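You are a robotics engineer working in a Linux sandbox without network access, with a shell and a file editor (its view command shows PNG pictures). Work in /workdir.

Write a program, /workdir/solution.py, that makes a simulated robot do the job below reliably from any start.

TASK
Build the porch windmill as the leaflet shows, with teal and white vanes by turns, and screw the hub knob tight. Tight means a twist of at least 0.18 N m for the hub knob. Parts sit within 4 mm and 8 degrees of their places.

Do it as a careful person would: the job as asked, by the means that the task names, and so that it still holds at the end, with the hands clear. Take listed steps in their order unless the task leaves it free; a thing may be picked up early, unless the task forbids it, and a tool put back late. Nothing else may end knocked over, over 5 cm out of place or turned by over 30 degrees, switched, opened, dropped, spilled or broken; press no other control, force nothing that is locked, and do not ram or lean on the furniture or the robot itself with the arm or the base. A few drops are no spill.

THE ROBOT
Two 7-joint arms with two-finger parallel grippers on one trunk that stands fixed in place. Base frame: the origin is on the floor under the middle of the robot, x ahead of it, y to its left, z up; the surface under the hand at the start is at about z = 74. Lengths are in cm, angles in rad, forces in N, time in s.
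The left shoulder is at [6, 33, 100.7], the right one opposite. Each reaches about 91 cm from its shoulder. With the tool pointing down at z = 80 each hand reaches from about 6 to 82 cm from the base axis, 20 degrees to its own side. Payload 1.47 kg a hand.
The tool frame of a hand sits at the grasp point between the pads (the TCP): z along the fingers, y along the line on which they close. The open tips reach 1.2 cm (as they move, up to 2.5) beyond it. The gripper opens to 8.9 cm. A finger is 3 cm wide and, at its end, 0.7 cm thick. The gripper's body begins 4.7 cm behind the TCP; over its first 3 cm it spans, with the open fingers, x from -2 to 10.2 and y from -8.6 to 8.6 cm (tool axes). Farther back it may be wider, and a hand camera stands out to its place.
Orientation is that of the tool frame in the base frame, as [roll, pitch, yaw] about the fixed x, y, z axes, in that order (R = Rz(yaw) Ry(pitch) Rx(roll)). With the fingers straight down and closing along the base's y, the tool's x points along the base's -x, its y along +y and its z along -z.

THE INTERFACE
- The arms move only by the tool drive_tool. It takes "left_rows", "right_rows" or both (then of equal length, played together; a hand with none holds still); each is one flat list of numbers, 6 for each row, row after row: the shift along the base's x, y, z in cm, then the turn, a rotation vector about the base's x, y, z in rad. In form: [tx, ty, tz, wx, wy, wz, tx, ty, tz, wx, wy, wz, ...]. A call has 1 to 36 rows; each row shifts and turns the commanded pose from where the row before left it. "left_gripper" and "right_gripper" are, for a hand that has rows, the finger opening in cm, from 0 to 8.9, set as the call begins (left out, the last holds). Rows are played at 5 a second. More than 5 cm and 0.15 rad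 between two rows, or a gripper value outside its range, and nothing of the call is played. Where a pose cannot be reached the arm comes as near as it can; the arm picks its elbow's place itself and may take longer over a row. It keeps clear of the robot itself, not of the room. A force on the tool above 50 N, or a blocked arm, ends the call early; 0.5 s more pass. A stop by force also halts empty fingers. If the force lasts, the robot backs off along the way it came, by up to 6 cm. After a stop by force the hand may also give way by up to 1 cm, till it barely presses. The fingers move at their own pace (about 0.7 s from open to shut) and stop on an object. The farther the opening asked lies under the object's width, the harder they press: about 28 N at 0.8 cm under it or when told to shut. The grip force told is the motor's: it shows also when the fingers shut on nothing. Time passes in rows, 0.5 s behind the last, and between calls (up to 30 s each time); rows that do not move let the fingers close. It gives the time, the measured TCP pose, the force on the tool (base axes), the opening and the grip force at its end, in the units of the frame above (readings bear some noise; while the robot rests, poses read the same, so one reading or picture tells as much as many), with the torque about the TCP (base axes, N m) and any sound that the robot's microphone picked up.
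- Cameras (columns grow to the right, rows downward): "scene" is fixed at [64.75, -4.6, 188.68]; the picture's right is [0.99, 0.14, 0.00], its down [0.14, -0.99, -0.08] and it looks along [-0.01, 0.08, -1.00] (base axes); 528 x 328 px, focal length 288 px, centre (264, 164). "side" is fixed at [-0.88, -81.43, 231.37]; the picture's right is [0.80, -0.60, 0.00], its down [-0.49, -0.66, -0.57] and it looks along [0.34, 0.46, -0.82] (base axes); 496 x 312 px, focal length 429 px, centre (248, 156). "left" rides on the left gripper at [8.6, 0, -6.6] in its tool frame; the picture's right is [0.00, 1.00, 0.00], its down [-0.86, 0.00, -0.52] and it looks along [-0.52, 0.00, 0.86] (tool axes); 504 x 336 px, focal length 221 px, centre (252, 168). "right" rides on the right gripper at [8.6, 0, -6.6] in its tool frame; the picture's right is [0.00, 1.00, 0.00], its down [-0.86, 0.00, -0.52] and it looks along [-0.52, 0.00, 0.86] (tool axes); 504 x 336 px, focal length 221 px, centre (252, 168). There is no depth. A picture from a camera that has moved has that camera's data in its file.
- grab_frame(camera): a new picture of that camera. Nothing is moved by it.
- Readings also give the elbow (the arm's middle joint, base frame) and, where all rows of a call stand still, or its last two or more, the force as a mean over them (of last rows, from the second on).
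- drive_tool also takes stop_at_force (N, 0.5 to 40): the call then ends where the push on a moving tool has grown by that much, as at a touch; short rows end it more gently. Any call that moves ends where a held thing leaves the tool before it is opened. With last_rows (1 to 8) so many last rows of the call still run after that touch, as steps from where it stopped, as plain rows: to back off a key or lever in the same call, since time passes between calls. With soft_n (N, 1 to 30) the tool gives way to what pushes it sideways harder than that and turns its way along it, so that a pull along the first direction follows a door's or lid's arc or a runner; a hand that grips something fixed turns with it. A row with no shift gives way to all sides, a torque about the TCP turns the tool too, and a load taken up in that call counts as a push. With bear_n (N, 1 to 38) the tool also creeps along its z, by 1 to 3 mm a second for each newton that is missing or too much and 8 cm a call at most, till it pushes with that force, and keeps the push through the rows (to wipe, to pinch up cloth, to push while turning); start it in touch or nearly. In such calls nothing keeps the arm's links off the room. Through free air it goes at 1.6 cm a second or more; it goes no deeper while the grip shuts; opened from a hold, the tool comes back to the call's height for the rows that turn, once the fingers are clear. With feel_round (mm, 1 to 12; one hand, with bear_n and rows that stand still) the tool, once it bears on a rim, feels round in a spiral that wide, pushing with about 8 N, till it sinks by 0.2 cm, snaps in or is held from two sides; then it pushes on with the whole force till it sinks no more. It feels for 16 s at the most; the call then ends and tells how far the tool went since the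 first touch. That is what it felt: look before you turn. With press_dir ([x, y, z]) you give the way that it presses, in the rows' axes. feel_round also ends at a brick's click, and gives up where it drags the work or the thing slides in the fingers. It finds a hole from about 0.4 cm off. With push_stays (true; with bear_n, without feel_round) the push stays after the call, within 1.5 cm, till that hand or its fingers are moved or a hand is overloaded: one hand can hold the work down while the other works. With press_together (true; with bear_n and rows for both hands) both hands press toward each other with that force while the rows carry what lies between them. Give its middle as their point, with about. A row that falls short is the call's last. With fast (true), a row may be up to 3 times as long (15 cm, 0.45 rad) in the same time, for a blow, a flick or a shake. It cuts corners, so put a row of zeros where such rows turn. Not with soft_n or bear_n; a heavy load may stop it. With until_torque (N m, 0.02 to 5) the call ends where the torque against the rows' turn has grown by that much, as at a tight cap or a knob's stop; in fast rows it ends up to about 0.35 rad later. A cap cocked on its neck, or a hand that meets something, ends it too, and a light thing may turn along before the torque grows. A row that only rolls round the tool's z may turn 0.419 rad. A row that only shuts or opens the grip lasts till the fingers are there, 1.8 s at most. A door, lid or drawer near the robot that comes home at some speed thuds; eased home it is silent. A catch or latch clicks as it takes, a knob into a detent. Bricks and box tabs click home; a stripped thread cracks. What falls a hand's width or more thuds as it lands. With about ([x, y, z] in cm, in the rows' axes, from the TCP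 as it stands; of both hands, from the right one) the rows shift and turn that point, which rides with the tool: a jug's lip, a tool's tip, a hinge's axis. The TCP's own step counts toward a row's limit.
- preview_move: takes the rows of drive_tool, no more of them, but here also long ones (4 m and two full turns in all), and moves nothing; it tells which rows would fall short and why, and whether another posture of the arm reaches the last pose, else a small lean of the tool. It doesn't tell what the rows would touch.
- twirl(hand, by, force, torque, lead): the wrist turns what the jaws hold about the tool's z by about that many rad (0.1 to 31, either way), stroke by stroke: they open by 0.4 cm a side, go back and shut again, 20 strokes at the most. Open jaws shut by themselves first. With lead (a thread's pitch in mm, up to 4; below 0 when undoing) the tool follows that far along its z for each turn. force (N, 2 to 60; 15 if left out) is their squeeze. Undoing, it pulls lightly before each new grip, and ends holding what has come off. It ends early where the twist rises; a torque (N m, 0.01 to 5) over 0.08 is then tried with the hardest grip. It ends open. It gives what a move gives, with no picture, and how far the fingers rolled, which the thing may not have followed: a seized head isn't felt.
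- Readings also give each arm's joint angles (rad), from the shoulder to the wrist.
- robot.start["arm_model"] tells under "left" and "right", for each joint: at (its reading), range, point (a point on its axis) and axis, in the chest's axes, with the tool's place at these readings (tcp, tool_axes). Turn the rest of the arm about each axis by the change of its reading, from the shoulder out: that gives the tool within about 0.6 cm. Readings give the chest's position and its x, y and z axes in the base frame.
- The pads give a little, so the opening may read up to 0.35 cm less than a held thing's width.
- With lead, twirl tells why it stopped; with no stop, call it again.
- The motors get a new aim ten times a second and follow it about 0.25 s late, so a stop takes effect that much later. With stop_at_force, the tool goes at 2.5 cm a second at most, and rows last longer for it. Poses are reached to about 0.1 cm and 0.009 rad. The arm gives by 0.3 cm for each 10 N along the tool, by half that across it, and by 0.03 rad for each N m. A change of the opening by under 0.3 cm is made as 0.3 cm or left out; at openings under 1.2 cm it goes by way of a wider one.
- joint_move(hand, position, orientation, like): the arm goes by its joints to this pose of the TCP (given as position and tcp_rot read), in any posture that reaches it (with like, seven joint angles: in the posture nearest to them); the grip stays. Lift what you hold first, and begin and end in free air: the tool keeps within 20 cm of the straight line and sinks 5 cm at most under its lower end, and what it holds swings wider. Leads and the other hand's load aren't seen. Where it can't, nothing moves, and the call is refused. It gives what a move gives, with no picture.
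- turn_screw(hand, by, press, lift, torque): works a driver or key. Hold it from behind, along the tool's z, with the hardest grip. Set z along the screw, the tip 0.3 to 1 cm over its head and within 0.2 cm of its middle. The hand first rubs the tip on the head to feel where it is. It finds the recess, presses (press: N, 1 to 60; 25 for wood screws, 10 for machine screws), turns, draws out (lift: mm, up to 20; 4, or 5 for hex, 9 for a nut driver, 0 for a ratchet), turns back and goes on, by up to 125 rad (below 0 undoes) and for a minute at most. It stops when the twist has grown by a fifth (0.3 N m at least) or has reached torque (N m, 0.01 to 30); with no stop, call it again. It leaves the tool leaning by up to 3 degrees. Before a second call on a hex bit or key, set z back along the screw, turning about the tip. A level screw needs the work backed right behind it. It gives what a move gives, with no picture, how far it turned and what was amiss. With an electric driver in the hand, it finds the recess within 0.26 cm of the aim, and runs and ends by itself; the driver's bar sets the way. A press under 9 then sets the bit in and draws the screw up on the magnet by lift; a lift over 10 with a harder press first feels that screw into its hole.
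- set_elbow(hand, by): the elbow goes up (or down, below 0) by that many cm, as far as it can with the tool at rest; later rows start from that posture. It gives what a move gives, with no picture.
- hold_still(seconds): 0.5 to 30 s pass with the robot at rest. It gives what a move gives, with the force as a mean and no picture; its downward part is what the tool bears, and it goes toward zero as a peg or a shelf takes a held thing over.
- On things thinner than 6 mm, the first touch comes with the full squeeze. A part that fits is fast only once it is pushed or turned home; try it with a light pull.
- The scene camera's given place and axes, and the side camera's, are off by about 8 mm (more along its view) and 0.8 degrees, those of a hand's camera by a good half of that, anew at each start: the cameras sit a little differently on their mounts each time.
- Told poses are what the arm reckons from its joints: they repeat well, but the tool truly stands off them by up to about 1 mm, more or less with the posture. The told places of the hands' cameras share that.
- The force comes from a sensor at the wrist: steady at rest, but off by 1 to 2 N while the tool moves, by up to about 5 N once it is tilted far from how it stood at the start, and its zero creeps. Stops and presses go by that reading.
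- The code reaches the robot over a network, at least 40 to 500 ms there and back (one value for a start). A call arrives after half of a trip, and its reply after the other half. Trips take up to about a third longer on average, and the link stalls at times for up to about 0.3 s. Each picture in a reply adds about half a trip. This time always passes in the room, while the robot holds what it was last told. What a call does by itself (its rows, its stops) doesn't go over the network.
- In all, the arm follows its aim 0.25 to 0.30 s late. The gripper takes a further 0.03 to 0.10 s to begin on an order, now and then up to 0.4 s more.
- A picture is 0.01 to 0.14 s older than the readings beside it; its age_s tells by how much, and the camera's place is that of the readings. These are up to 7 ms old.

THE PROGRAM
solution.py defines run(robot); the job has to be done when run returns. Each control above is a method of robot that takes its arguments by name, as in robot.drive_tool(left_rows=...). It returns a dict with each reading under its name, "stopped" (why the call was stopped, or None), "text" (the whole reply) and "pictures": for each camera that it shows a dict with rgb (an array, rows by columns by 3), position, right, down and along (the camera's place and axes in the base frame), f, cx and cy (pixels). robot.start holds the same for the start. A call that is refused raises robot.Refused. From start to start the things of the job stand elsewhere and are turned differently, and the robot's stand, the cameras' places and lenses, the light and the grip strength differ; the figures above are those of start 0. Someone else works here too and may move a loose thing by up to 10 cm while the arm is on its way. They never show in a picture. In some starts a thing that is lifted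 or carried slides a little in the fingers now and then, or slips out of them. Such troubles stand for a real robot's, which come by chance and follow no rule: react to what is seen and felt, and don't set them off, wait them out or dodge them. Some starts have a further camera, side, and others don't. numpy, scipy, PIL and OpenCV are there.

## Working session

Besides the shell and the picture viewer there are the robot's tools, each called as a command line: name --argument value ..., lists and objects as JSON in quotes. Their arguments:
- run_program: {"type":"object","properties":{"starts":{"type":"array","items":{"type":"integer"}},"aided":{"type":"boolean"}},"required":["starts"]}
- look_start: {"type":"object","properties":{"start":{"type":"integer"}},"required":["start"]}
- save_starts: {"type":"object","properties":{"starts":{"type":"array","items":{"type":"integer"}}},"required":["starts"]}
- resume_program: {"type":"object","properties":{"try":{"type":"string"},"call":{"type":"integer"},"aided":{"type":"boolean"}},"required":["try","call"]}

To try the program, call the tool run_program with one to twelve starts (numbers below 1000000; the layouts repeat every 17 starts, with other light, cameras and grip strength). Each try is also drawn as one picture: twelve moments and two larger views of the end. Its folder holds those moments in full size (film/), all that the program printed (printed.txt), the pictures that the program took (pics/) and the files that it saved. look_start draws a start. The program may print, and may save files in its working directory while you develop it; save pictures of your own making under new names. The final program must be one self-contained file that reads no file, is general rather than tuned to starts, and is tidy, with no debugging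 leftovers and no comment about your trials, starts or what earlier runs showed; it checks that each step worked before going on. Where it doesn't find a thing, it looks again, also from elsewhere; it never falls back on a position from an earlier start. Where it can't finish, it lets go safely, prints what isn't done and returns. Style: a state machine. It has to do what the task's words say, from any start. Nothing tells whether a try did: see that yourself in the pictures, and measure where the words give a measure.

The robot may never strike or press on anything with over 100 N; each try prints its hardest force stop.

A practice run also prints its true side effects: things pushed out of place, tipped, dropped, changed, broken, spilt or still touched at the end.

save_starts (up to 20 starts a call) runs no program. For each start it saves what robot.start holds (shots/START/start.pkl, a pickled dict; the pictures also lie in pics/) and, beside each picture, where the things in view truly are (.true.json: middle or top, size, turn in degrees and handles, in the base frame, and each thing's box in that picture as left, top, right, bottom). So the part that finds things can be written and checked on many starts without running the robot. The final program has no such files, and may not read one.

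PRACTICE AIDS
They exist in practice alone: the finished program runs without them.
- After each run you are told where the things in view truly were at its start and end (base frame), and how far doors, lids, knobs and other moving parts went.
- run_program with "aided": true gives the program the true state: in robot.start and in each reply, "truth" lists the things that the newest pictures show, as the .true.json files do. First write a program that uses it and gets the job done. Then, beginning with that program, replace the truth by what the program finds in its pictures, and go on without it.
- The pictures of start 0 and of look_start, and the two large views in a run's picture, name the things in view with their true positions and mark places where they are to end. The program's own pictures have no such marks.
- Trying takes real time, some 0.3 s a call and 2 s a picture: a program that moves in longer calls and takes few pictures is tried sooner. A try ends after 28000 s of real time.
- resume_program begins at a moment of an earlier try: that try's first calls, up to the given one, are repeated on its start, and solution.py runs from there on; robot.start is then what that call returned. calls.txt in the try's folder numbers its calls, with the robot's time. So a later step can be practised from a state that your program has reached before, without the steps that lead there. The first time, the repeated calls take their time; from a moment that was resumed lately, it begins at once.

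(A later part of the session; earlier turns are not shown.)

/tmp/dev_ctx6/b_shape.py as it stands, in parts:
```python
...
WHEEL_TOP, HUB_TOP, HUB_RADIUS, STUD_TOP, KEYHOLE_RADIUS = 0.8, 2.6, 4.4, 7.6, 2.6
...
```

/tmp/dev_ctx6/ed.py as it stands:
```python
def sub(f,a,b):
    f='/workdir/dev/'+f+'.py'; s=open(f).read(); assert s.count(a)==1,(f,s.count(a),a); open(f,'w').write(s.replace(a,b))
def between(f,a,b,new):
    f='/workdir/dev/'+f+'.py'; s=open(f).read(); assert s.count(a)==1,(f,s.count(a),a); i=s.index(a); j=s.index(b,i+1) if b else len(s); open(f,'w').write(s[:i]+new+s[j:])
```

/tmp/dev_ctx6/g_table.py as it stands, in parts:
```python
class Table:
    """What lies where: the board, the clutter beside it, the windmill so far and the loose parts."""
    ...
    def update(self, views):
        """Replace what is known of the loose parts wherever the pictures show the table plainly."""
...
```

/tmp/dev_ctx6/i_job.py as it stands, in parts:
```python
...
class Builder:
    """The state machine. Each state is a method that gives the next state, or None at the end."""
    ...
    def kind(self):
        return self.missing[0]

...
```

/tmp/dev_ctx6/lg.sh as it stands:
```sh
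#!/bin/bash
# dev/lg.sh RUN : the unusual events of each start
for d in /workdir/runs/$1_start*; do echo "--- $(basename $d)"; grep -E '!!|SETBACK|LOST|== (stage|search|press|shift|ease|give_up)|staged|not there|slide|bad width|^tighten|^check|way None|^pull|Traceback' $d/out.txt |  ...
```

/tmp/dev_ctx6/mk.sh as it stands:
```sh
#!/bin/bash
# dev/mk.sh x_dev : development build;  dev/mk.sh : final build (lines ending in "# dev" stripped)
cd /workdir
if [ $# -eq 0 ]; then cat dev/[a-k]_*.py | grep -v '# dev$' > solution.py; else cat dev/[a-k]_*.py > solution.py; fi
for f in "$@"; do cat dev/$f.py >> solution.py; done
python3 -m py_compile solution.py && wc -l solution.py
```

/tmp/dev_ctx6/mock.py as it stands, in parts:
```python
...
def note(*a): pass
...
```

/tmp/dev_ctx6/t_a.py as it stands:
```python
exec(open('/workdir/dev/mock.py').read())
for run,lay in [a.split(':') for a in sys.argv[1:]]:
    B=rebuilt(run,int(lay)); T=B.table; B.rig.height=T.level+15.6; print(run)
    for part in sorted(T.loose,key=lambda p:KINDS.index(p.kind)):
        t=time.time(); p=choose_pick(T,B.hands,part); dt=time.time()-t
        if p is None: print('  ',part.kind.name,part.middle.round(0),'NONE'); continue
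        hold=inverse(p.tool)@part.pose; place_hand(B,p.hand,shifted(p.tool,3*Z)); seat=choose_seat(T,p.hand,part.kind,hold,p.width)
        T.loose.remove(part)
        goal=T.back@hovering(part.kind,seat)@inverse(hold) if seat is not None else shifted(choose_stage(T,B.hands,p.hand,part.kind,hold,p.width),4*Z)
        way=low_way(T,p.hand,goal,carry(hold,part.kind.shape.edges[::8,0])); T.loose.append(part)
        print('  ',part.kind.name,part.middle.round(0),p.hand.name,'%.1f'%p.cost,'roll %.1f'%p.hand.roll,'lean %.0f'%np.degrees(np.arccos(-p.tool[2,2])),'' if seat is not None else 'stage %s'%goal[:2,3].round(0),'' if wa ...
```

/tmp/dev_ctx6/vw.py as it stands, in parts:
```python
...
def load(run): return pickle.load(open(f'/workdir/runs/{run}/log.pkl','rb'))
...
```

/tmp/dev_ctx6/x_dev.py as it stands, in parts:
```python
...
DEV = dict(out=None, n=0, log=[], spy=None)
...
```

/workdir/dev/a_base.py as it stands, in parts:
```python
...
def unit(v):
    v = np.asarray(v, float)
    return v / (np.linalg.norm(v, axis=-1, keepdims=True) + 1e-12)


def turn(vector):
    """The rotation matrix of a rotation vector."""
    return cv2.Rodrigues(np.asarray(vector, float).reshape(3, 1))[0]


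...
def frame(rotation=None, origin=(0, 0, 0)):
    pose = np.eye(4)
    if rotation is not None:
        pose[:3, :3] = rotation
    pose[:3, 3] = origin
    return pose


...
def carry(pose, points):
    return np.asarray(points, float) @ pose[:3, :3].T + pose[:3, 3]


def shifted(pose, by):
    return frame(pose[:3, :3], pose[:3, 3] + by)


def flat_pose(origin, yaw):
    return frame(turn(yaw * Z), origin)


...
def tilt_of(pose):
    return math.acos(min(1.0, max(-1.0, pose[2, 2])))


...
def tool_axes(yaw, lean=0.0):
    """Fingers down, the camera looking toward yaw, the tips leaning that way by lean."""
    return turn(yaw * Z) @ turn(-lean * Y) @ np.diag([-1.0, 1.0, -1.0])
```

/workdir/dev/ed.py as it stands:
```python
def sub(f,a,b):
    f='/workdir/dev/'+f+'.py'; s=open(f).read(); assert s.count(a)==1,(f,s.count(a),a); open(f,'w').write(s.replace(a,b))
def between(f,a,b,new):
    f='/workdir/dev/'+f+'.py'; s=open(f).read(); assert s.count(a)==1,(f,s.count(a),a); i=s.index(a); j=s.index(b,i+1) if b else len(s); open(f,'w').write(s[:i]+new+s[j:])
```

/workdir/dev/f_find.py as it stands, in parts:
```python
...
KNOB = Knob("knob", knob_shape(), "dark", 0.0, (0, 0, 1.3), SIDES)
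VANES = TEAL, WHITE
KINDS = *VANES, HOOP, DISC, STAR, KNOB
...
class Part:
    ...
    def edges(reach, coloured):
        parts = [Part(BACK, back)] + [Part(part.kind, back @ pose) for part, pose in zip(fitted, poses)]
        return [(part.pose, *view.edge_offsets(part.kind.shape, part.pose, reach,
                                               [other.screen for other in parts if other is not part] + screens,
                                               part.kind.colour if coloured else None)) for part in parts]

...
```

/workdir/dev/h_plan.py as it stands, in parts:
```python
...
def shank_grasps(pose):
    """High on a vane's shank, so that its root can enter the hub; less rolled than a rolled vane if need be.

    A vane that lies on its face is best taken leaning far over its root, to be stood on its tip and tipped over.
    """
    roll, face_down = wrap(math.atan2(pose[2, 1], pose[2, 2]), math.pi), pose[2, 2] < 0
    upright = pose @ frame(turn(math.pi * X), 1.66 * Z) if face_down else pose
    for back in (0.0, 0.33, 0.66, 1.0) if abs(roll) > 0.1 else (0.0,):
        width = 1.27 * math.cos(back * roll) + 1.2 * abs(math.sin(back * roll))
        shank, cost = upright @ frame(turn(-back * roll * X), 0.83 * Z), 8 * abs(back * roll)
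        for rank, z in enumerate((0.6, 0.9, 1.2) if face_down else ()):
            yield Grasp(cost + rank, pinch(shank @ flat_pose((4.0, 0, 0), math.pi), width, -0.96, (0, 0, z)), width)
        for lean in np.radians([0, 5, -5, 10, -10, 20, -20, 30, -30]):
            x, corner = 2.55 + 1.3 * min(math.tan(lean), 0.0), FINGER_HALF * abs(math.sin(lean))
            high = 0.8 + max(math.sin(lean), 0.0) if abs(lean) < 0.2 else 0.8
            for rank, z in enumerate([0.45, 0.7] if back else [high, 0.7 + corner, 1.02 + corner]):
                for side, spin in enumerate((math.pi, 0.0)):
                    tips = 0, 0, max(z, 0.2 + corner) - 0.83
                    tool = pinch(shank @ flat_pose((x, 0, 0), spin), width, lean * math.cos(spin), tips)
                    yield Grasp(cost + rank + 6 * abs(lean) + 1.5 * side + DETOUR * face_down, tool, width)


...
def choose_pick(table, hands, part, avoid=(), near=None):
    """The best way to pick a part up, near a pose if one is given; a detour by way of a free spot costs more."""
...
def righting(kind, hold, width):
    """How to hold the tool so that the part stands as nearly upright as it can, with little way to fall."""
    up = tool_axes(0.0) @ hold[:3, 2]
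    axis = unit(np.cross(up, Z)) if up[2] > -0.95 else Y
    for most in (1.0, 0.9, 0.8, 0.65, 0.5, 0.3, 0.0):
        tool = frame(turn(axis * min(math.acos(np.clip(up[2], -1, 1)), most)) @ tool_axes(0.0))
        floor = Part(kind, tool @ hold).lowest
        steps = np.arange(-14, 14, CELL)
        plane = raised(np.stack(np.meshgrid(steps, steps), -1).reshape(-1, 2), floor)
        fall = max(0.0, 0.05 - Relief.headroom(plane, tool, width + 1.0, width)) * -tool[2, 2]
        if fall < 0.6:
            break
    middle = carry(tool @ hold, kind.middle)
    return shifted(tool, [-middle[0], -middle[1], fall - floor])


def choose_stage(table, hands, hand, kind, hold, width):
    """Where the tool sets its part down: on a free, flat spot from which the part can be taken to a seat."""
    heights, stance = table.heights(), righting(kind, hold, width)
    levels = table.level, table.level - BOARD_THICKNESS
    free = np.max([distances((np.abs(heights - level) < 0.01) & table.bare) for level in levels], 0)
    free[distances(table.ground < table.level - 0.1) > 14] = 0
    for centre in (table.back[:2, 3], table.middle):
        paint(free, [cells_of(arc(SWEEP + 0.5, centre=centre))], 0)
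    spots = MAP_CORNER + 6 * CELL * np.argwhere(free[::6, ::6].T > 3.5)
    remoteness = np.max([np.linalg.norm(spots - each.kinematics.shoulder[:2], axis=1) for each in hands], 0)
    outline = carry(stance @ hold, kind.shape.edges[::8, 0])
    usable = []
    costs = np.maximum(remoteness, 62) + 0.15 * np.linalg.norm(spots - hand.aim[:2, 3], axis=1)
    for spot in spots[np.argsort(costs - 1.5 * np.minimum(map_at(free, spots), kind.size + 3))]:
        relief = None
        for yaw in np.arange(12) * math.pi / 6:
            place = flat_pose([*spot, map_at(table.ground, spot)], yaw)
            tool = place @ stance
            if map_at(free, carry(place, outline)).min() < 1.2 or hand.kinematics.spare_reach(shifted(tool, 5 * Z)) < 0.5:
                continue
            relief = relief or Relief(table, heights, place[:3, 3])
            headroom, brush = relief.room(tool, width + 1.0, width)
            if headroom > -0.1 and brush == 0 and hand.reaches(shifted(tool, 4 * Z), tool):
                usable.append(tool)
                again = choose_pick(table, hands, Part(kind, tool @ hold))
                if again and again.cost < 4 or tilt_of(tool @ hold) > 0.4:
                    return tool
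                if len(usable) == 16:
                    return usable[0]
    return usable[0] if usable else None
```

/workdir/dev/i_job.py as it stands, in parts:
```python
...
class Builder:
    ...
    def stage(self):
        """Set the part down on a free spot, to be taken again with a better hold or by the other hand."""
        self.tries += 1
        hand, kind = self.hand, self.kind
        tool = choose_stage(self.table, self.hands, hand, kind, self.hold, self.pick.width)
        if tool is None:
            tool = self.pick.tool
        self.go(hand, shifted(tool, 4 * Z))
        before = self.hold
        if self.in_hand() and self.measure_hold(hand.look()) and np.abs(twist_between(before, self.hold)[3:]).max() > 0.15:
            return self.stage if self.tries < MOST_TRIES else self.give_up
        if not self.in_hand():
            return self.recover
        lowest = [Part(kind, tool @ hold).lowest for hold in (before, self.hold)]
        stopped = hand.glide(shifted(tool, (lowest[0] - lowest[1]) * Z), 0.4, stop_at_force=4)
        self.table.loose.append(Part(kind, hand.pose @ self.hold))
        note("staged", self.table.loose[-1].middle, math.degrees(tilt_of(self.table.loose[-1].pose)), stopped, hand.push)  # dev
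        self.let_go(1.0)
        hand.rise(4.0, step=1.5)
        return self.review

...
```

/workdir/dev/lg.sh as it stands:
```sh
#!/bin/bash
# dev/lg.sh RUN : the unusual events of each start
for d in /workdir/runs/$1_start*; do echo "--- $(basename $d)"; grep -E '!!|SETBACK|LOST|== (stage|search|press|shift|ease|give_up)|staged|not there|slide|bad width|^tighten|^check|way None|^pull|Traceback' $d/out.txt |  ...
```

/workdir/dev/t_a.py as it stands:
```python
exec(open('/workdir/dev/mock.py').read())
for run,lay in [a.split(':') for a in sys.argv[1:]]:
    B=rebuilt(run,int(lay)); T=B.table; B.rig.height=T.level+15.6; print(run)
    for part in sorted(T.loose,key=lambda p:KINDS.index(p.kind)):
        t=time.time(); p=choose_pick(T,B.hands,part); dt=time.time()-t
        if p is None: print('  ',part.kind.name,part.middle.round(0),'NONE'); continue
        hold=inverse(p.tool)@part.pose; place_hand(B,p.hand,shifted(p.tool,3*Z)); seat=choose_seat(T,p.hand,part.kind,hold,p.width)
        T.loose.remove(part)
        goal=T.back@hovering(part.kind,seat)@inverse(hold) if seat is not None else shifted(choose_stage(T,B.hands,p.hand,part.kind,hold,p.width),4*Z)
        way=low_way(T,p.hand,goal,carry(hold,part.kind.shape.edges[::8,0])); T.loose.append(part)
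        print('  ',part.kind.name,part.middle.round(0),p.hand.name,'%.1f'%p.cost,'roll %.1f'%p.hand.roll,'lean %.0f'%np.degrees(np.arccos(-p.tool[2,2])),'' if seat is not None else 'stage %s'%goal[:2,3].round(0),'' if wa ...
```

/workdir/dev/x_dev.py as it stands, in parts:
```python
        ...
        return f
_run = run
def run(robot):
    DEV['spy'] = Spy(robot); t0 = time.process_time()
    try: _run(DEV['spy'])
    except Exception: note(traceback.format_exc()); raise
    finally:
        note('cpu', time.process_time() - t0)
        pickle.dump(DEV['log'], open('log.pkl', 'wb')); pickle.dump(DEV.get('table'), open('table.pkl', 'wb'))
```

View /workdir/tmp/a.png

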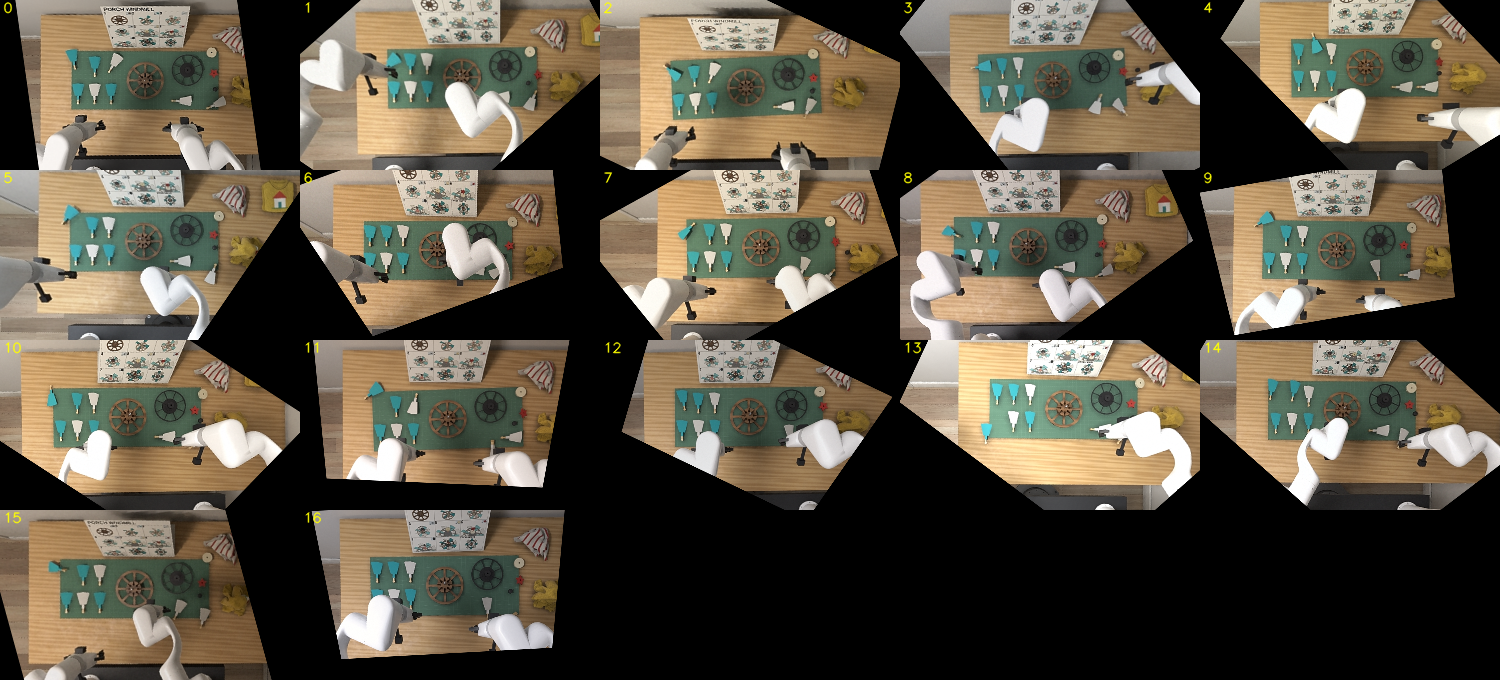

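```bash
cd /workdir && python3 - <<'EOF'
exec(open('/workdir/dev/ed.py').read())
sub('h_plan', 'flat_pose((4.0, 0, 0), math.pi)', 'flat_pose((4.3, 0, 0), math.pi)')
sub('h_plan', '''    up = tool_axes(0.0) @ hold[:3, 2]
''', '''    up = tool_axes(0.0) @ hold[:3, 2]
    if kind in VANES and up[2] < -0.72:
        up = -up
''')
sub('h_plan', '''def choose_stage(''', '''def let_fall(kind, pose):
    """A part as it will lie when it is let go in this pose: a vane tips over onto its nearer face."""
    if kind in VANES and abs(pose[2, 2]) < 0.8:
        up, corners = pose[:3, 2] * np.sign(pose[2, 2]), carry(pose, kind.shape.corners)
        foot = corners[corners[:, 2].argmin()]
        pose = frame(turn(math.acos(up[2]) * unit(np.cross(up, Z))), foot) @ shifted(pose, -foot)
        pose = shifted(pose, (foot[2] - Part(kind, pose).lowest) * Z)
    return Part(kind, pose)


def choose_stage(''')
sub('h_plan', '''    outline = carry(stance @ hold, kind.shape.edges[::8, 0])
''', '''    lying = let_fall(kind, stance @ hold).pose
    outline = np.concatenate([carry(pose, kind.shape.edges[::8, 0]) for pose in (stance @ hold, lying)])
''')
sub('h_plan', '''                again = choose_pick(table, hands, Part(kind, tool @ hold))
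                if again and again.cost < 4 or tilt_of(tool @ hold) > 0.4:
''', '''                again = choose_pick(table, hands, Part(kind, place @ lying))
                if again and again.cost < 4 + 1.2 * DETOUR * (lying[2, 2] < 0) or kind is KNOB and tilt_of(lying) > 0.4:
''')
sub('i_job', 'self.table.loose.append(Part(kind, hand.pose @ self.hold))', 'self.table.loose.append(let_fall(kind, hand.pose @ self.hold))')
sub('x_dev', '''_run = run
''', '''_select = Builder.select
def select(self):
    T = self.table; P = lambda parts: [(p.kind.name, p.pose, p.match) for p in parts]
    DEV.setdefault('snaps', []).append(dict(calls=DEV['spy'].calls, time=self.rig.readings['time_s'], back=T.back, fitted=P(T.fitted), loose=P(T.loose), hand=self.hand.name,
        hands=[(h.camera.correction, h.camera.gains, list(h.camera.offsets), h.aim, h.parked) for h in self.hands]))
    DEV['maps'] = dict(ground=T.ground, clutter=T.clutter, bare=T.bare, middle=T.middle, level=T.level)
    note('   snap', DEV['spy'].calls, len(T.fitted))
    return _select(self)
Builder.select = select
_run = run
''')
sub('x_dev', "pickle.dump(DEV.get('table'), open('table.pkl', 'wb'))", "pickle.dump((DEV.get('maps'), DEV.get('snaps')), open('snaps.pkl', 'wb'))")
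open('/workdir/dev/x_resume.py','w').write('''

def restore(B, run, time):
    maps, snaps = pickle.load(open(f'/workdir/runs/{run}/snaps.pkl', 'rb'))
    s = min(snaps, key=lambda s: abs(s['time'] - time)); K = {k.name: k for k in KINDS}
    T = B.table = Table.__new__(Table); T.__dict__.update(maps); T.back = s['back']
    T.fitted, T.loose = ([Part(K[n], p, m) for n, p, m in s[key]] for key in ('fitted', 'loose'))
    for h, (h.camera.correction, h.camera.gains, offsets, h.aim, h.parked) in zip(B.hands, s['hands']):
        h.camera.offsets.extend(offsets)
    B.hand = B.hands[s['hand'] == 'right']; B.rig.height = T.level + STUD_TOP + 8.0
    return s
def survey(self):
    run = open('/workdir/tmp/resume.txt').read().split()[0]
    s = restore(self, run, self.rig.readings['time_s']); note('restored', run, s['calls'], s['time'], self.rig.readings['time_s'])
    return self.select
Builder.survey = survey
''')
EOF
python3 dev/t_d.py 026_start60:9:109 026_start63:12:57; python3 dev/t_a.py 026_start61:10 026_start65:14 2>&1 | cut -c1-100; dev/mk.sh x_dev
```

```text
026_start60:9:109 6 white vane [ 57.5  17.2  76.5 162.1   0.4  21. ] 0.3s
   left 11.0 w 1.5 3.1 tool [ 59.6  18.   78.  169.6 -54.1  29.6] tips in part [[3.4, 1.0, 1.5], [3.4, -1.2, 1.0], [5.2, 1.5, -1.1], [5.2, -0.6, -1.6]]
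   stage (array([  36.6,   14.3,   81.9,  159. ,   54.6, -160.9]), 'part', array([37.6, 14.1, 84.5, 18.3, 65.5, 64.3]), 'tilt 67') 0.2s
026_start63:12:57 3 teal vane [  44.3   17.2   75.9  163.5    0.7 -179.9] 0.3s
   left 9.3 w 1.3 2.9 tool [  42.    16.7   77.3  153.1  -51.1 -158.1] tips in part [[3.4, 1.0, 1.2], [3.4, -1.0, 1.2], [5.2, 1.0, -1.4], [5.2, -1.0, -1.4]]
   stage (array([  41. ,    9.2,   81.6, -180. ,   57.3,  -60. ]), 'part', array([ 40.7,   9.7,  84.3,  -0. ,  67.7, 120. ]), 'tilt 68') 0.2s
026_start61
   teal vane [58. 51. 76.] left 0.3 roll 0.4 lean 0   0.2s
   teal vane [58. 32. 76.] left 0.3 roll 0.0 lean 1   0.2s
   teal vane [74. 42. 76.] left 0.3 roll 0.2 lean 1   0.2s
   teal vane [74. 57. 75.] left 13.0 roll -2.8 lean 21 stage [41. 18.]  0.1s
   white vane [58. 42. 76.] left 0.3 roll 0.2 lean 1   0.2s
   white vane [ 48. -31.  76.] right 0.3 roll 1.3 lean 1   0.2s
   white vane [74. 32. 76.] left 0.3 roll 0.0 lean 1   0.2s
   white vane [ 51. -12.  76.] left 0.3 roll 0.9 lean 1   0.2s
   hoop [ 69. -13.  76.] right 1.1 roll 0.1 lean 7   0.2s
   disc [ 76. -33.  76.] right 1.1 roll 0.4 lean 14   0.2s
   star [ 66. -28.  76.] right 1.0 roll -0.3 lean 6   0.1s
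   knob [ 60. -31.  76.] right 8.3 roll 0.0 lean 0 stage [ 40. -18.]  1.0s
026_start65
   teal vane [61. 46. 76.] left 0.3 roll 0.3 lean 0   0.2s
   teal vane [61. 27. 76.] left 0.3 roll -0.1 lean 0   0.2s
   teal vane [81. 48. 76.] left 0.4 roll 0.4 lean 0   0.1s
   teal vane [80. 35. 76.] left 0.4 roll 0.2 lean 1   0.1s
   white vane [ 52. -29.  76.] right 0.3 roll 0.5 lean 1   0.2s
   white vane [77. 27. 76.] left 0.4 roll -0.1 lean 0   0.1s
   white vane [ 54. -17.  76.] right 0.3 roll 2.0 lean 1   0.2s
   white vane [61. 36. 76.] left 0.3 roll 0.1 lean 1   0.2s
   hoop [ 73. -18.  76.] right 1.1 roll -0.0 lean 7   0.2s
   disc [ 80. -34.  76.] right 1.1 roll -0.0 lean 8   0.1s
   star [ 70. -33.  76.] right 1.0 roll 0.3 lean 6   0.1s
   knob [ 64. -36.  76.] right 8.3 roll -0.1 lean 0 stage [ 43. -17.]  0.9s
2023 solution.py
```

run_program --starts '[76,77,78,80,82,66,67,72]'

```text
start 76: the program ran to its end; ended at 922 s after 507 calls; force stops 0; side effects: none; picture: runs/027_start76/film.png
truly, at the start (base frame, cm): windmill back middle [63.1, 11.1, 78.7], turned -91.0 degrees; windmill vane middle [55.4, 31.2, 76.3], turned -1.0 degrees; windmill vane middle [71.4, 31.0, 76.3], turned -1.0 degrees; windmill vane middle [55.5, 40.9, 76.3], turned -1.0 degrees; windmill vane middle [71.5, 40.7, 76.3], turned -1.0 degrees; windmill vane middle [55.6, 50.6, 76.3], turned -1.0 degrees; windmill vane middle [71.2, 55.5, 76.2], turned 63.0 degrees; windmill vane middle [50.9, -10.2, 76.3], turned -91.0 degrees; windmill vane middle [47.5, -33.0, 76.2], turned -63.0 degrees; spoked hoop middle [69.0, -14.0, 76.1], turned -91.0 degrees; hub disc middle [78.7, -32.4, 75.4], turned -156.0 degrees; barn star middle [64.5, -32.7, 75.3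], turned -173.0 degrees; hub knob middle [58.0, -29.2, 76.0], turned -63.0 degrees; project board middle [63.1, 11.1, 74.4], turned -91.0 degrees
truly, at the end (base frame, cm): windmill back middle [63.1, 11.1, 78.7], turned -90.0 degrees; windmill vane middle [71.2, 11.2, 77.1], turned 0.0 degrees; windmill vane middle [68.7, 16.9, 77.1], turned 46.0 degrees; windmill vane middle [68.9, 5.4, 77.1], turned -45.0 degrees; windmill vane middle [63.1, 19.2, 77.1], turned 90.0 degrees; windmill vane middle [63.2, 3.1, 77.1], turned -90.0 degrees; windmill vane middle [55.0, 11.1, 77.1], turned -180.0 degrees; windmill vane middle [57.4, 16.8, 77.1], turned 135.0 degrees; windmill vane middle [57.4, 5.4, 77.1], turned -135.0 degrees; spoked hoop middle [63.2, 11.2, 78.7], turned -89.0 degrees; hub disc middle [63.1, 11.1, 80.4], turned -111.0 degrees; barn star middle [63.2, 10.9, 81.3], turned -162.0 degrees; hub knob middle [63.1, 11.1, 82.9], turned -106.0 degrees; yellow t-shirt middle [56.7, -47.9, 77.4], its own corners (two of the hem, then the upper outer ends) [[66.4, -44.7, 74.3], [57.1, -44.4, 74.1], [49.8, -40.7, 74.4], [60.1, -57.5, 74.1]], the middle of its top edge [47.2, -52.0, 75.1], 23% lying open
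the knob is not seen in its place

start 77: the program ran to its end; ended at 798 s after 528 calls; force stops 0; side effects: none; picture: runs/027_start77/film.png
truly, at the start (base frame, cm): windmill back middle [62.2, 8.2, 78.7], turned -90.0 degrees; windmill vane middle [54.3, 28.2, 76.3], turned 0.0 degrees; windmill vane middle [70.3, 28.1, 76.3], turned 0.0 degrees; windmill vane middle [54.3, 37.9, 76.3], turned 0.0 degrees; windmill vane middle [70.3, 37.8, 76.3], turned 0.0 degrees; windmill vane middle [54.3, 47.6, 76.3], turned 0.0 degrees; windmill vane middle [78.9, 51.8, 76.3], turned -58.0 degrees; windmill vane middle [50.9, -15.8, 76.3], turned 13.0 degrees; windmill vane middle [48.4, -35.1, 76.3], turned -87.0 degrees; spoked hoop middle [68.4, -16.9, 76.1], turned -90.0 degrees; hub disc middle [76.1, -36.2, 75.3], turned 72.0 degrees; barn star middle [65.9, -31.7, 75.3], turned -90.0 degrees; hub knob middle [59.3, -34.3, 76.0], turned 85.0 degrees; project board middle [62.2, 8.2, 74.4], turned -90.0 degrees
truly, at the end (base frame, cm): windmill back middle [62.2, 8.1, 78.7], turned -90.0 degrees; windmill vane middle [70.3, 8.1, 77.1], turned 0.0 degrees; windmill vane middle [56.6, 13.9, 77.1], turned 135.0 degrees; windmill vane middle [68.0, 13.8, 77.1], turned 45.0 degrees; windmill vane middle [62.2, 16.2, 77.1], turned 90.0 degrees; windmill vane middle [62.3, 0.0, 77.1], turned -90.0 degrees; windmill vane middle [54.2, 8.2, 77.1], turned 180.0 degrees; windmill vane middle [67.9, 2.4, 77.1], turned -45.0 degrees; windmill vane middle [56.5, 2.4, 77.1], turned -135.0 degrees; spoked hoop middle [62.3, 8.1, 78.7], turned -99.0 degrees; hub disc middle [62.2, 8.1, 80.4], turned 147.0 degrees; barn star middle [62.5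, 8.1, 81.3], turned -91.0 degrees; hub knob middle [62.2, 8.1, 82.9], turned -141.0 degrees; yellow t-shirt middle [56.7, -52.9, 77.4], its own corners (two of the hem, then the upper outer ends) [[66.4, -49.7, 74.3], [57.1, -49.4, 74.1], [49.8, -45.7, 74.4], [60.1, -62.4, 74.1]], the middle of its top edge [47.2, -57.0, 75.1], 23% lying open
the windmill is built; the knob took 0.29 N m

start 78: the program ran to its end; ended at 923 s after 607 calls; force stops 0; side effects: none; picture: runs/027_start78/film.png
truly, at the start (base frame, cm): windmill back middle [63.2, 12.0, 78.7], turned -90.0 degrees; windmill vane middle [55.3, 32.0, 76.3], turned 0.0 degrees; windmill vane middle [71.3, 31.9, 76.3], turned 0.0 degrees; windmill vane middle [55.4, 41.7, 76.3], turned 0.0 degrees; windmill vane middle [71.4, 41.6, 76.3], turned 0.0 degrees; windmill vane middle [55.4, 51.4, 76.3], turned 0.0 degrees; windmill vane middle [76.4, 56.8, 75.4], turned -177.0 degrees; windmill vane middle [51.1, -9.4, 76.3], turned -90.0 degrees; windmill vane middle [46.6, -28.9, 76.3], turned -64.0 degrees; spoked hoop middle [69.3, -13.0, 76.1], turned -90.0 degrees; hub disc middle [76.2, -32.9, 75.2], turned 45.0 degrees; barn star middle [66.8, -27.8, 75.3], turned -90.0 degrees; hub knob middle [60.4, -30.8, 76.0], turned -55.0 degrees; project board middle [63.2, 12.0, 74.4], turned -90.0 degrees
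truly, at the end (base frame, cm): windmill back middle [63.2, 12.1, 78.7], turned -100.0 degrees; windmill vane middle [71.2, 10.8, 77.1], turned -9.0 degrees; windmill vane middle [69.8, 16.8, 77.1], turned 35.0 degrees; windmill vane middle [67.8, 5.4, 77.1], turned -55.0 degrees; windmill vane middle [64.5, 20.1, 77.1], turned 81.0 degrees; windmill vane middle [61.6, 4.1, 77.1], turned -101.0 degrees; windmill vane middle [55.1, 13.5, 77.1], turned 170.0 degrees; windmill vane middle [58.3, 18.6, 77.1], turned 127.0 degrees; windmill vane middle [56.4, 7.5, 77.1], turned -146.0 degrees; spoked hoop middle [63.2, 12.1, 78.7], turned -100.0 degrees; hub disc middle [63.2, 12.1, 80.4], turned 82.0 degrees; barn star middle [63.5, 12.0, 81.3], turned -101.0 degrees; hub knob middle [63.2, 12.1, 82.9], turned -111.0 degrees; yellow t-shirt middle [56.7, -47.9, 77.4], its own corners (two of the hem, then the upper outer ends) [[66.4, -44.7, 74.3], [57.1, -44.4, 74.1], [49.8, -40.7, 74.4], [60.1, -57.4, 74.1]], the middle of its top edge [47.2, -52.0, 75.1], 23% lying open
setback: the left hand did not get to its goal: stopped in row 3 (left hand): the held thing left the tool; the commanded pose is now the measured one
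the windmill is built; the knob took 0.27 N m

start 80: the program ran to its end; ended at 864 s after 521 calls; force stops 0; side effects: none; picture: runs/027_start80/film.png
truly, at the start (base frame, cm): windmill back middle [62.8, 2.1, 78.7], turned -90.0 degrees; windmill vane middle [55.0, 22.2, 76.3], turned 0.0 degrees; windmill vane middle [71.0, 22.1, 76.3], turned 0.0 degrees; windmill vane middle [55.1, 31.9, 76.3], turned 0.0 degrees; windmill vane middle [71.1, 31.8, 76.3], turned 0.0 degrees; windmill vane middle [55.1, 41.6, 76.3], turned 0.0 degrees; windmill vane middle [72.9, 40.6, 76.3], turned 8.0 degrees; windmill vane middle [51.3, -21.6, 76.3], turned 5.0 degrees; windmill vane middle [43.4, -38.7, 76.0], turned -157.0 degrees; spoked hoop middle [68.8, -22.9, 76.1], turned -90.0 degrees; hub disc middle [76.6, -39.9, 75.4], turned 61.0 degrees; barn star middle [67.7, -41.8, 75.3], turned 83.0 degrees; hub knob middle [58.3, -39.8, 76.0], turned 138.0 degrees; project board middle [62.8, 2.1, 74.4], turned -90.0 degrees
truly, at the end (base frame, cm): windmill back middle [62.9, 2.2, 78.7], turned -90.0 degrees; windmill vane middle [62.9, -5.9, 77.1], turned -89.0 degrees; windmill vane middle [57.2, -3.6, 77.1], turned -134.0 degrees; windmill vane middle [68.5, 8.0, 77.1], turned 46.0 degrees; windmill vane middle [62.8, 10.2, 77.1], turned 90.0 degrees; windmill vane middle [70.9, 2.2, 77.1], turned 0.0 degrees; windmill vane middle [54.7, 2.1, 77.1], turned -179.0 degrees; windmill vane middle [68.6, -3.5, 77.1], turned -45.0 degrees; windmill vane middle [57.0, 7.8, 77.1], turned 137.0 degrees; spoked hoop middle [62.9, 2.2, 78.7], turned -89.0 degrees; hub disc middle [62.8, 2.1, 80.4], turned 106.0 degrees; barn star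 middle [62.6, 2.0, 81.3], turned 126.0 degrees; hub knob middle [62.9, 2.2, 82.9], turned -79.0 degrees; yellow t-shirt middle [56.7, -57.9, 77.4], its own corners (two of the hem, then the upper outer ends) [[66.4, -54.7, 74.3], [57.1, -54.4, 74.1], [49.8, -50.7, 74.4], [60.1, -67.4, 74.1]], the middle of its top edge [47.2, -62.0, 75.1], 23% lying open
setback: the right hand did not get to its goal: joint_move was refused: it found no way there; nothing moved
the knob is not seen in its place

start 82: the program ran to its end; ended at 825 s after 579 calls; force stops 0; side effects: none; picture: runs/027_start82/film.png
truly, at the start (base frame, cm): windmill back middle [66.6, 6.8, 78.7], turned -90.0 degrees; windmill vane middle [58.6, 26.8, 76.3], turned 0.0 degrees; windmill vane middle [74.6, 26.8, 76.3], turned 0.0 degrees; windmill vane middle [58.7, 36.5, 76.3], turned 0.0 degrees; windmill vane middle [77.7, 35.6, 76.3], turned -10.0 degrees; windmill vane middle [58.7, 46.2, 76.3], turned 0.0 degrees; windmill vane middle [78.5, 48.7, 76.3], turned -9.0 degrees; windmill vane middle [54.5, -14.7, 76.3], turned -90.0 degrees; windmill vane middle [49.6, -28.0, 76.3], turned -20.0 degrees; spoked hoop middle [72.7, -18.2, 76.1], turned -90.0 degrees; hub disc middle [79.8, -34.0, 75.4], turned 104.0 degrees; barn star middle [70.2, -33.0, 75.3], turned -90.0 degrees; hub knob middle [64.5, -36.1, 76.0], turned 24.0 degrees; project board middle [66.6, 6.8, 74.4], turned -90.0 degrees
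truly, at the end (base frame, cm): windmill back middle [60.2, 14.7, 78.7], turned -89.0 degrees; windmill vane middle [68.3, 14.8, 77.1], turned 1.0 degrees; windmill vane middle [65.8, 20.5, 77.1], turned 46.0 degrees; windmill vane middle [66.0, 8.9, 77.1], turned -45.0 degrees; windmill vane middle [52.1, 14.7, 77.1], turned 179.0 degrees; windmill vane middle [60.1, 22.7, 77.1], turned 91.0 degrees; windmill vane middle [60.3, 6.5, 77.1], turned -89.0 degrees; windmill vane middle [54.4, 20.2, 77.1], turned 137.0 degrees; windmill vane middle [54.5, 8.9, 77.1], turned -135.0 degrees; spoked hoop middle [60.2, 14.7, 78.7], turned -46.0 degrees; hub disc middle [60.2, 14.6, 80.4], turned 149.0 degrees; barn star middle [60.4, 14.6, 81.3], turned -90.0 degrees; hub knob middle [60.2, 14.7, 82.9], turned 40.0 degrees; yellow t-shirt middle [61.7, -52.9, 77.4], its own corners (two of the hem, then the upper outer ends) [[71.4, -49.7, 74.3], [62.1, -49.4, 74.1], [54.8, -45.7, 74.4], [65.1, -62.4, 74.1]], the middle of its top edge [52.2, -57.0, 75.1], 23% lying open
setback: the left hand did not get to its goal: stopped in row 10 (left hand): the held thing left the tool; the commanded pose is now the measured one
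the windmill is built; the knob took 0.31 N m

start 66: the program ran to its end; ended at 808 s after 533 calls; force stops 0; side effects: none; picture: runs/027_start66/film.png
truly, at the start (base frame, cm): windmill back middle [63.0, 7.0, 78.7], turned -90.0 degrees; windmill vane middle [55.0, 27.0, 76.3], turned 0.0 degrees; windmill vane middle [71.0, 27.0, 76.3], turned 0.0 degrees; windmill vane middle [55.0, 36.7, 76.3], turned 0.0 degrees; windmill vane middle [71.0, 36.7, 76.3], turned 0.0 degrees; windmill vane middle [55.0, 46.4, 76.3], turned 0.0 degrees; windmill vane middle [74.9, 52.1, 76.1], turned 76.0 degrees; windmill vane middle [50.5, -18.8, 76.3], turned -25.0 degrees; windmill vane middle [45.6, -33.4, 76.3], turned -15.0 degrees; spoked hoop middle [69.2, -18.0, 76.1], turned -90.0 degrees; hub disc middle [81.4, -35.9, 75.2], turned 60.0 degrees; barn star middle [66.8, -32.8, 75.3], turned -90.0 degrees; hub knob middle [59.0, -31.5, 76.0], turned -90.0 degrees; project board middle [63.0, 7.0, 74.4], turned -90.0 degrees
truly, at the end (base frame, cm): windmill back middle [63.0, 7.1, 78.7], turned -89.0 degrees; windmill vane middle [71.1, 7.0, 77.1], turned -1.0 degrees; windmill vane middle [57.1, 1.4, 77.1], turned -137.0 degrees; windmill vane middle [68.4, 13.1, 77.1], turned 49.0 degrees; windmill vane middle [62.6, 15.2, 77.1], turned 94.0 degrees; windmill vane middle [63.0, -1.1, 77.1], turned -90.0 degrees; windmill vane middle [54.8, 6.9, 77.1], turned -179.0 degrees; windmill vane middle [57.0, 12.6, 77.1], turned 138.0 degrees; windmill vane middle [68.6, 1.2, 77.1], turned -48.0 degrees; spoked hoop middle [62.9, 7.1, 78.7], turned -89.0 degrees; hub disc middle [62.9, 7.0, 80.4], turned 105.0 degrees; barn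 star middle [63.2, 7.0, 81.3], turned -91.0 degrees; hub knob middle [63.0, 7.1, 82.9], turned 53.0 degrees; yellow t-shirt middle [56.7, -52.9, 77.4], its own corners (two of the hem, then the upper outer ends) [[66.4, -49.7, 74.3], [57.1, -49.4, 74.1], [49.8, -45.7, 74.4], [60.1, -62.4, 74.1]], the middle of its top edge [47.2, -57.0, 75.1], 23% lying open
the windmill is built; the knob took 0.30 N m

start 67: the program ran to its end; ended at 751 s after 526 calls; force stops 0; side effects: none; picture: runs/027_start67/film.png
truly, at the start (base frame, cm): windmill back middle [62.7, 2.8, 78.7], turned -90.0 degrees; windmill vane middle [54.6, 22.7, 76.3], turned 0.0 degrees; windmill vane middle [70.6, 22.8, 76.3], turned 0.0 degrees; windmill vane middle [54.5, 32.4, 76.3], turned 0.0 degrees; windmill vane middle [70.5, 32.5, 76.3], turned 0.0 degrees; windmill vane middle [54.5, 42.1, 76.3], turned 0.0 degrees; windmill vane middle [70.5, 42.2, 76.3], turned 0.0 degrees; windmill vane middle [49.3, -22.2, 76.3], turned 2.0 degrees; windmill vane middle [42.9, -34.5, 75.7], turned 121.0 degrees; spoked hoop middle [69.0, -22.2, 76.1], turned -90.0 degrees; hub disc middle [75.5, -41.1, 75.4], turned 42.0 degrees; barn star middle [65.6, -41.4, 75.3], turned -25.0 degrees; hub knob middle [58.8, -35.8, 76.0], turned -90.0 degrees; project board middle [62.7, 2.8, 74.4], turned -90.0 degrees
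truly, at the end (base frame, cm): windmill back middle [62.6, 2.8, 78.7], turned -88.0 degrees; windmill vane middle [63.0, -5.3, 77.1], turned -87.0 degrees; windmill vane middle [57.1, -3.2, 77.1], turned -133.0 degrees; windmill vane middle [68.1, 8.7, 77.1], turned 47.0 degrees; windmill vane middle [62.3, 10.8, 77.1], turned 92.0 degrees; windmill vane middle [70.7, 3.1, 77.1], turned 2.0 degrees; windmill vane middle [54.6, 2.5, 77.1], turned -178.0 degrees; windmill vane middle [68.6, -2.6, 77.1], turned -42.0 degrees; windmill vane middle [56.6, 8.2, 77.1], turned 138.0 degrees; spoked hoop middle [62.6, 2.7, 78.7], turned -89.0 degrees; hub disc middle [62.6, 2.7, 80.4], turned 90.0 degrees; barn star middle [62.3, 2.9, 81.3], turned 55.0 degrees; hub knob middle [62.6, 2.8, 82.9], turned 44.0 degrees; yellow t-shirt middle [56.7, -57.9, 77.4], its own corners (two of the hem, then the upper outer ends) [[66.4, -54.7, 74.3], [57.1, -54.4, 74.1], [49.8, -50.7, 74.4], [60.1, -67.4, 74.1]], the middle of its top edge [47.2, -62.0, 75.1], 23% lying open
the windmill is built; the knob took 0.29 N m

start 72: the program ran to its end; ended at 1090 s after 653 calls; force stops 0; side effects: none; picture: runs/027_start72/film.png
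truly, at the start (base frame, cm): windmill back middle [68.0, -8.0, 78.7], turned -90.0 degrees; windmill vane middle [60.0, 12.0, 76.3], turned 0.0 degrees; windmill vane middle [76.0, 12.0, 76.3], turned 0.0 degrees; windmill vane middle [60.0, 21.7, 76.3], turned 0.0 degrees; windmill vane middle [82.6, 21.7, 76.3], turned -164.0 degrees; windmill vane middle [60.0, 31.4, 76.3], turned 0.0 degrees; windmill vane middle [76.0, 31.4, 76.3], turned 0.0 degrees; windmill vane middle [56.0, -29.5, 76.3], turned -90.0 degrees; windmill vane middle [56.0, -44.5, 76.3], turned -90.0 degrees; spoked hoop middle [74.2, -33.0, 76.1], turned -90.0 degrees; hub disc middle [81.2, -50.5, 75.4], turned 56.0 degrees; barn star middle [71.1, -52.4, 75.3], turned -89.0 degrees; hub knob middle [64.0, -51.6, 76.0], turned -64.0 degrees; project board middle [68.0, -8.0, 74.4], turned -90.0 degrees; yellow t-shirt middle [61.7, -67.9, 77.4], its own corners (two of the hem, then the upper outer ends) [[71.4, -64.7, 74.3], [62.1, -64.4, 74.1], [54.8, -60.7, 74.4], [65.1, -77.5, 74.1]], the middle of its top edge [52.2, -72.0, 75.1], 23% lying open
truly, at the end (base frame, cm): windmill back middle [67.9, -8.0, 78.7], turned -91.0 degrees; windmill vane middle [68.0, 0.1, 77.1], turned 89.0 degrees; windmill vane middle [73.6, -2.4, 77.1], turned 45.0 degrees; windmill vane middle [62.2, -2.2, 77.1], turned 135.0 degrees; windmill vane middle [75.9, -8.0, 77.1], turned 0.0 degrees; windmill vane middle [67.8, -16.1, 77.1], turned -91.0 degrees; windmill vane middle [59.8, -7.9, 77.1], turned 180.0 degrees; windmill vane middle [62.1, -13.7, 77.1], turned -135.0 degrees; windmill vane middle [73.5, -13.8, 77.1], turned -46.0 degrees; spoked hoop middle [67.9, -8.1, 78.7], turned -91.0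 degrees; hub disc middle [67.9, -8.1, 80.4], turned 102.0 degrees; barn star middle [68.0, -7.7, 81.3], turned -20.0 degrees; hub knob middle [67.9, -8.0, 82.9], turned 69.0 degrees; yellow t-shirt middle [61.7, -67.9, 77.4], its own corners (two of the hem, then the upper outer ends) [[71.4, -64.7, 74.3], [62.1, -64.4, 74.1], [54.8, -60.7, 74.4], [65.1, -77.5, 74.1]], the middle of its top edge [52.2, -72.0, 75.1], 23% lying open
setback: the right hand did not get to its goal: stopped in row 8 (right hand): the held thing left the tool; the commanded pose is now the measured one
the windmill is built; the knob took 0.29 N m
```

```bash
cd /workdir; dev/lg.sh 027 130 | grep -v '^tighten' ; grep -n -A22 '^hoop' runs/027_start77/out.txt | cut -c1-170 | grep -v '^[0-9]*-   ' | head -40
```

```text
--- 027_start66
== ease 606.6
pull 3.7 
check [ 0.01 -0.06 -0.04  0.11 -0.04 -1.69] 0.87
check [ 0.02  0.01 -0.04 -0.04  0.3  -1.24] 0.58
lowered above 1.21 end 1.19 [ 0.  -0.4 -0.3]  off [-0.01  0.07  1.22  0.05  0.3  -0.02] 1 teal vane left
lowered above 1.65 end 1.05 [-0.2 -0.6 -0.3] stopped in row 8 (right hand): the force on the tool changed by as muc off [-0.06  0.    1.67 -0.15  0.3   0.07] 1 white vane right
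lowered above 1.08 end 1.05 [-0.2  0.1 -0.4]  off [ 0.03 -0.09  1.08 -0.06 -0.17  0.04] 2 white vane right
lowered above 1.65 end 1.10 [ 0.5 -0.1 -0.2] stopped in row 7 (left hand): the force on the tool changed by as much off [-0.04  0.05  1.64  0.11  0.3   0.08] 1 white vane left
lowered above 1.20 end 1.22 [ 0.5 -0.3  0. ]  off [-0.04 -0.07  1.22  0.03  0.11 -0.2 ] 2 white vane left
--- 027_start67
way None
pull 3.9 
check [-0.03  0.05 -0.01  0.12 -0.25 -1.09] 0.95
check [ 0.1   0.05 -0.05  1.05 -1.81 10.94] 0.66
lowered above 1.04 end 1.07 [-0.4  0.2  0. ]  off [-0.    0.06  1.05  0.06  0.08 -0.05] 1 teal vane left
lowered above 1.64 end 1.08 [ 0.1  0.1 -0.1] stopped in row 7 (left hand): the force on the tool changed by as much off [-0.02 -0.    1.65 -0.18  0.19  0.2 ] 1 white vane left
lowered above 1.06 end 1.08 [ 0.3 -0.2  0.1]  off [-0.04 -0.04  1.09 -0.16  0.21  0.15] 2 white vane left
lowered above 1.71 end 1.11 [-0.6 -0.4  0. ] stopped in row 7 (right hand): the force on the tool changed by as muc off [-0.06  0.01  1.73 -0.05  0.21 -0.14] 1 white vane right
lowered above 1.87 end 1.11 [-0.6 -0.1  0.3] stopped in row 7 (right hand): the force on the tool changed by as muc off [ 0.02 -0.11  1.89 -0.06  0.2  -0.24] 2 white vane right
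lowered above 1.00 end 1.11 [-0.2  0.2  0. ]  off [-0.05  0.06  1.   -0.08  0.21 -0.31] 3 white vane right
--- 027_start72
== stage 91.7
staged [ 41.54 -13.53  75.6 ] 0.23 None 0.8
== stage 292.1
staged [39.9  13.71 75.82] 5.73 None -0.1
== stage 377.6
staged [41.5  17.95 75.63] 0.1 None -0.1
   !! 583.7 drive_tool ['heard: thud', 'stopped in row 8 (right hand): the held thing left the tool; the commanded pose is now the
SETBACK the right hand did not get to its goal: stopped in row 8 (right hand): the held thing left the tool; the commanded pose is
LOST [ 63.9  -12.71  90.22]
== stage 672.3
staged [40.04 13.61 75.62] 0.14 None 0.5
pull 3.6 
check [ 0.02 -0.05 -0.04  0.07  0.09 -1.18] 0.94
check [-0.02  0.01 -0.04  0.19  0.47 -1.12] 0.6
--- 027_start76
== stage 674.9
staged [ 40.01 -17.92  75.25] 0.06 None -0.8
pull 3.6 
check [ 0.03 -0.04 -0.04  0.07  0.11  0.05] 0.94
check [-0.25 -0.03  0.04 -0.79 11.56  1.  ] 0.59
--- 027_start77
== stage 205.1
staged [38.46 12.07 75.89] 6.71 None -0.3
== ease 578.6
pull 3.6 
check [ 0.04 -0.03 -0.03 -0.07  0.14 -0.26] 0.94
check [-0.03  0.01 -0.06 -0.22  0.63 -0.63] 0.59
lowered above 1.66 end 1.08 [-0.6 -0.6  0.9] stopped in row 7 (right hand): the force on the tool changed by as muc off [-0.03  0.01  1.67  0.16  0.23  0.01] 1 white vane right
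lowered above 1.06 end 1.08 [-0.1 -0.5  0.4]  off [-0.   -0.07  1.09 -0.04 -0.    0.02] 2 white vane right
--- 027_start78
== stage 198.7
staged [38.67 13.28 75.56] 0.04 stopped in row 10 (left hand): the force on the tool changed by as much as was asked; the commande
   !! 334.9 drive_tool ['stopped in row 3 (right hand): the held thing left the tool; the commanded pose is now the measured one']
LOST [ 45.29 -26.25  84.29]
   !! 440.0 drive_tool ['stopped in row 3 (left hand): the held thing left the tool; the commanded pose is now the measured one']
SETBACK the left hand did not get to its goal: stopped in row 3 (left hand): the held thing left the tool; the commanded pose is n
LOST [67.84 25.94 90.33]
== stage 703.5
staged [50.5  -9.   76.24] 0.16 None 0.1
pull 3.5 
check [ 0.09 -0.05 -0.04 -0.04  0.34 -0.32] 0.96
check [ 0.   -0.01 -0.02 -0.18  0.7  -1.38] 0.66
lowered above 1.14 end 1.21 [-0.1  0.   0.1]  off [-0.02  0.03  1.15  0.12  0.22 -0.17] 1 teal vane left
lowered above 1.63 end 1.07 [-0.2  0.3  0. ] stopped in row 7 (right hand): the force on the tool changed by as muc off [-0.02  0.01  1.64 -0.    0.1  -0.22] 1 white vane right
lowered above 1.10 end 1.07 [ 0.3  0.  -0.2]  off [ 0.01 -0.01  1.13 -0.    0.13 -0.19] 2 white vane right
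--- 027_start80
SETBACK the right hand did not get to its goal: joint_move was refused: it found no way there; nothing moved
not there [65.38 -2.02 75.69]
pull 3.7 
check [ 0.01  0.01 -0.04  0.05  0.01  0.08] 0.95
check [-0.25  0.02  0.    0.96 11.67 10.4 ] 0.64
lowered above 1.60 end 1.06 [-1.   0.4 -0.2] stopped in row 8 (right hand): the force on the tool changed by as muc off [ 0.    0.01  1.57 -0.14  0.09 -0.  ] 1 white vane right
lowered above 1.68 end 1.06 [-1.3  0.2  0. ] stopped in row 7 (right hand): the force on the tool changed by as muc off [ 0.05 -0.1   1.67 -0.23 -0.11  0.08] 2 white vane right
lowered above 1.00 end 1.06 [-0.9  0.6 -0.1]  off [ 0.05  0.04  1.02 -0.29 -0.12  0.16] 3 white vane right
--- 027_start82
   !! 115.2 drive_tool ['heard: thud', 'stopped in row 10 (left hand): the held thing left the tool; the commanded pose is now the
SETBACK the left hand did not get to its goal: stopped in row 10 (left hand): the held thing left the tool; the commanded pose is 
LOST [60.81 25.01 90.26]
== shift 393.4
== stage 618.6
staged [ 41.57 -18.    75.34] 0.04 None 0.3
pull 3.5 
check [ 0.02 -0.04 -0.02 -0.1   0.05 -0.55] 0.94
check [-0.    0.03  0.   -0.05  0.79  0.7 ] 0.67
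lowered above 1.11 end 1.18 [ 0.4 -0.1 -0.3]  off [-0.04 -0.    1.1   0.01 -0.05 -0.11] 1 teal vane left
lowered above 1.66 end 1.16 [-0.3  0.5  0.3] stopped in row 6 (left hand): the force on the tool changed by as much off [-0.08  0.01  1.68 -0.07  0.36 -0.01] 1 teal vane left
lowered above 1.19 end 1.16 [ 0.1  0.  -0.1]  off [-0.   -0.03  1.19 -0.05  0.04 -0.1 ] 2 teal vane left
lowered above 1.12 end 1.09 [-0.1  0.   0. ]  off [-0.05 -0.02  1.13 -0.05  0.24 -0.3 ] 1 white vane right
264:hoop [ 68.31 -16.88  76.  ] moved [0.01 0.02 0.01] match 0.63 tilt 0.2
266-== approach 494.1
267-pick right cost 0.3 open 5.2 [  0.     0.    -3.88  -0.     0.   165.  ] change [-0.    0.    0.    0.21  0.06 -0.02] 0.66
269-== grasp 502.4
270-down None [0.01 0.   0.  ] 0.3 0.51
272-== weigh_up 510.2
273-hold [0. 0. 0. 0. 0. 0.] [0.61 0.6  0.55 0.53 0.54 0.06 0.18] 3.48
275-== hover 511.3
276-way [87.1 87.9 87.9 87.9]
277-hold [0. 0. 0. 0. 0. 0.] [0.55 0.55 0.5  0.48 0.48 0.06 0.09] 3.48
279-back [-0.05  0.03 -0.05  0.    0.    0.2 ] 0.75
280-== lower 517.2
281-homing [ 0.03 -0.04 -0.01]
282-homed [ 0.05 -0.03 -0.05]
283-lowered above 0.16 end 0.05 [ 0.1 -0.2 -0.1]  off [ 0.03 -0.03  0.15  0.    0.01 -0.08] 0 hoop right
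284-== verify 527.5
285-back [-0.02  0.03  0.02  0.    0.   -0.02] 0.77
286-seated [ 0.06 -0.07  0.05  0.13  0.22 -0.17] 0.45 
```

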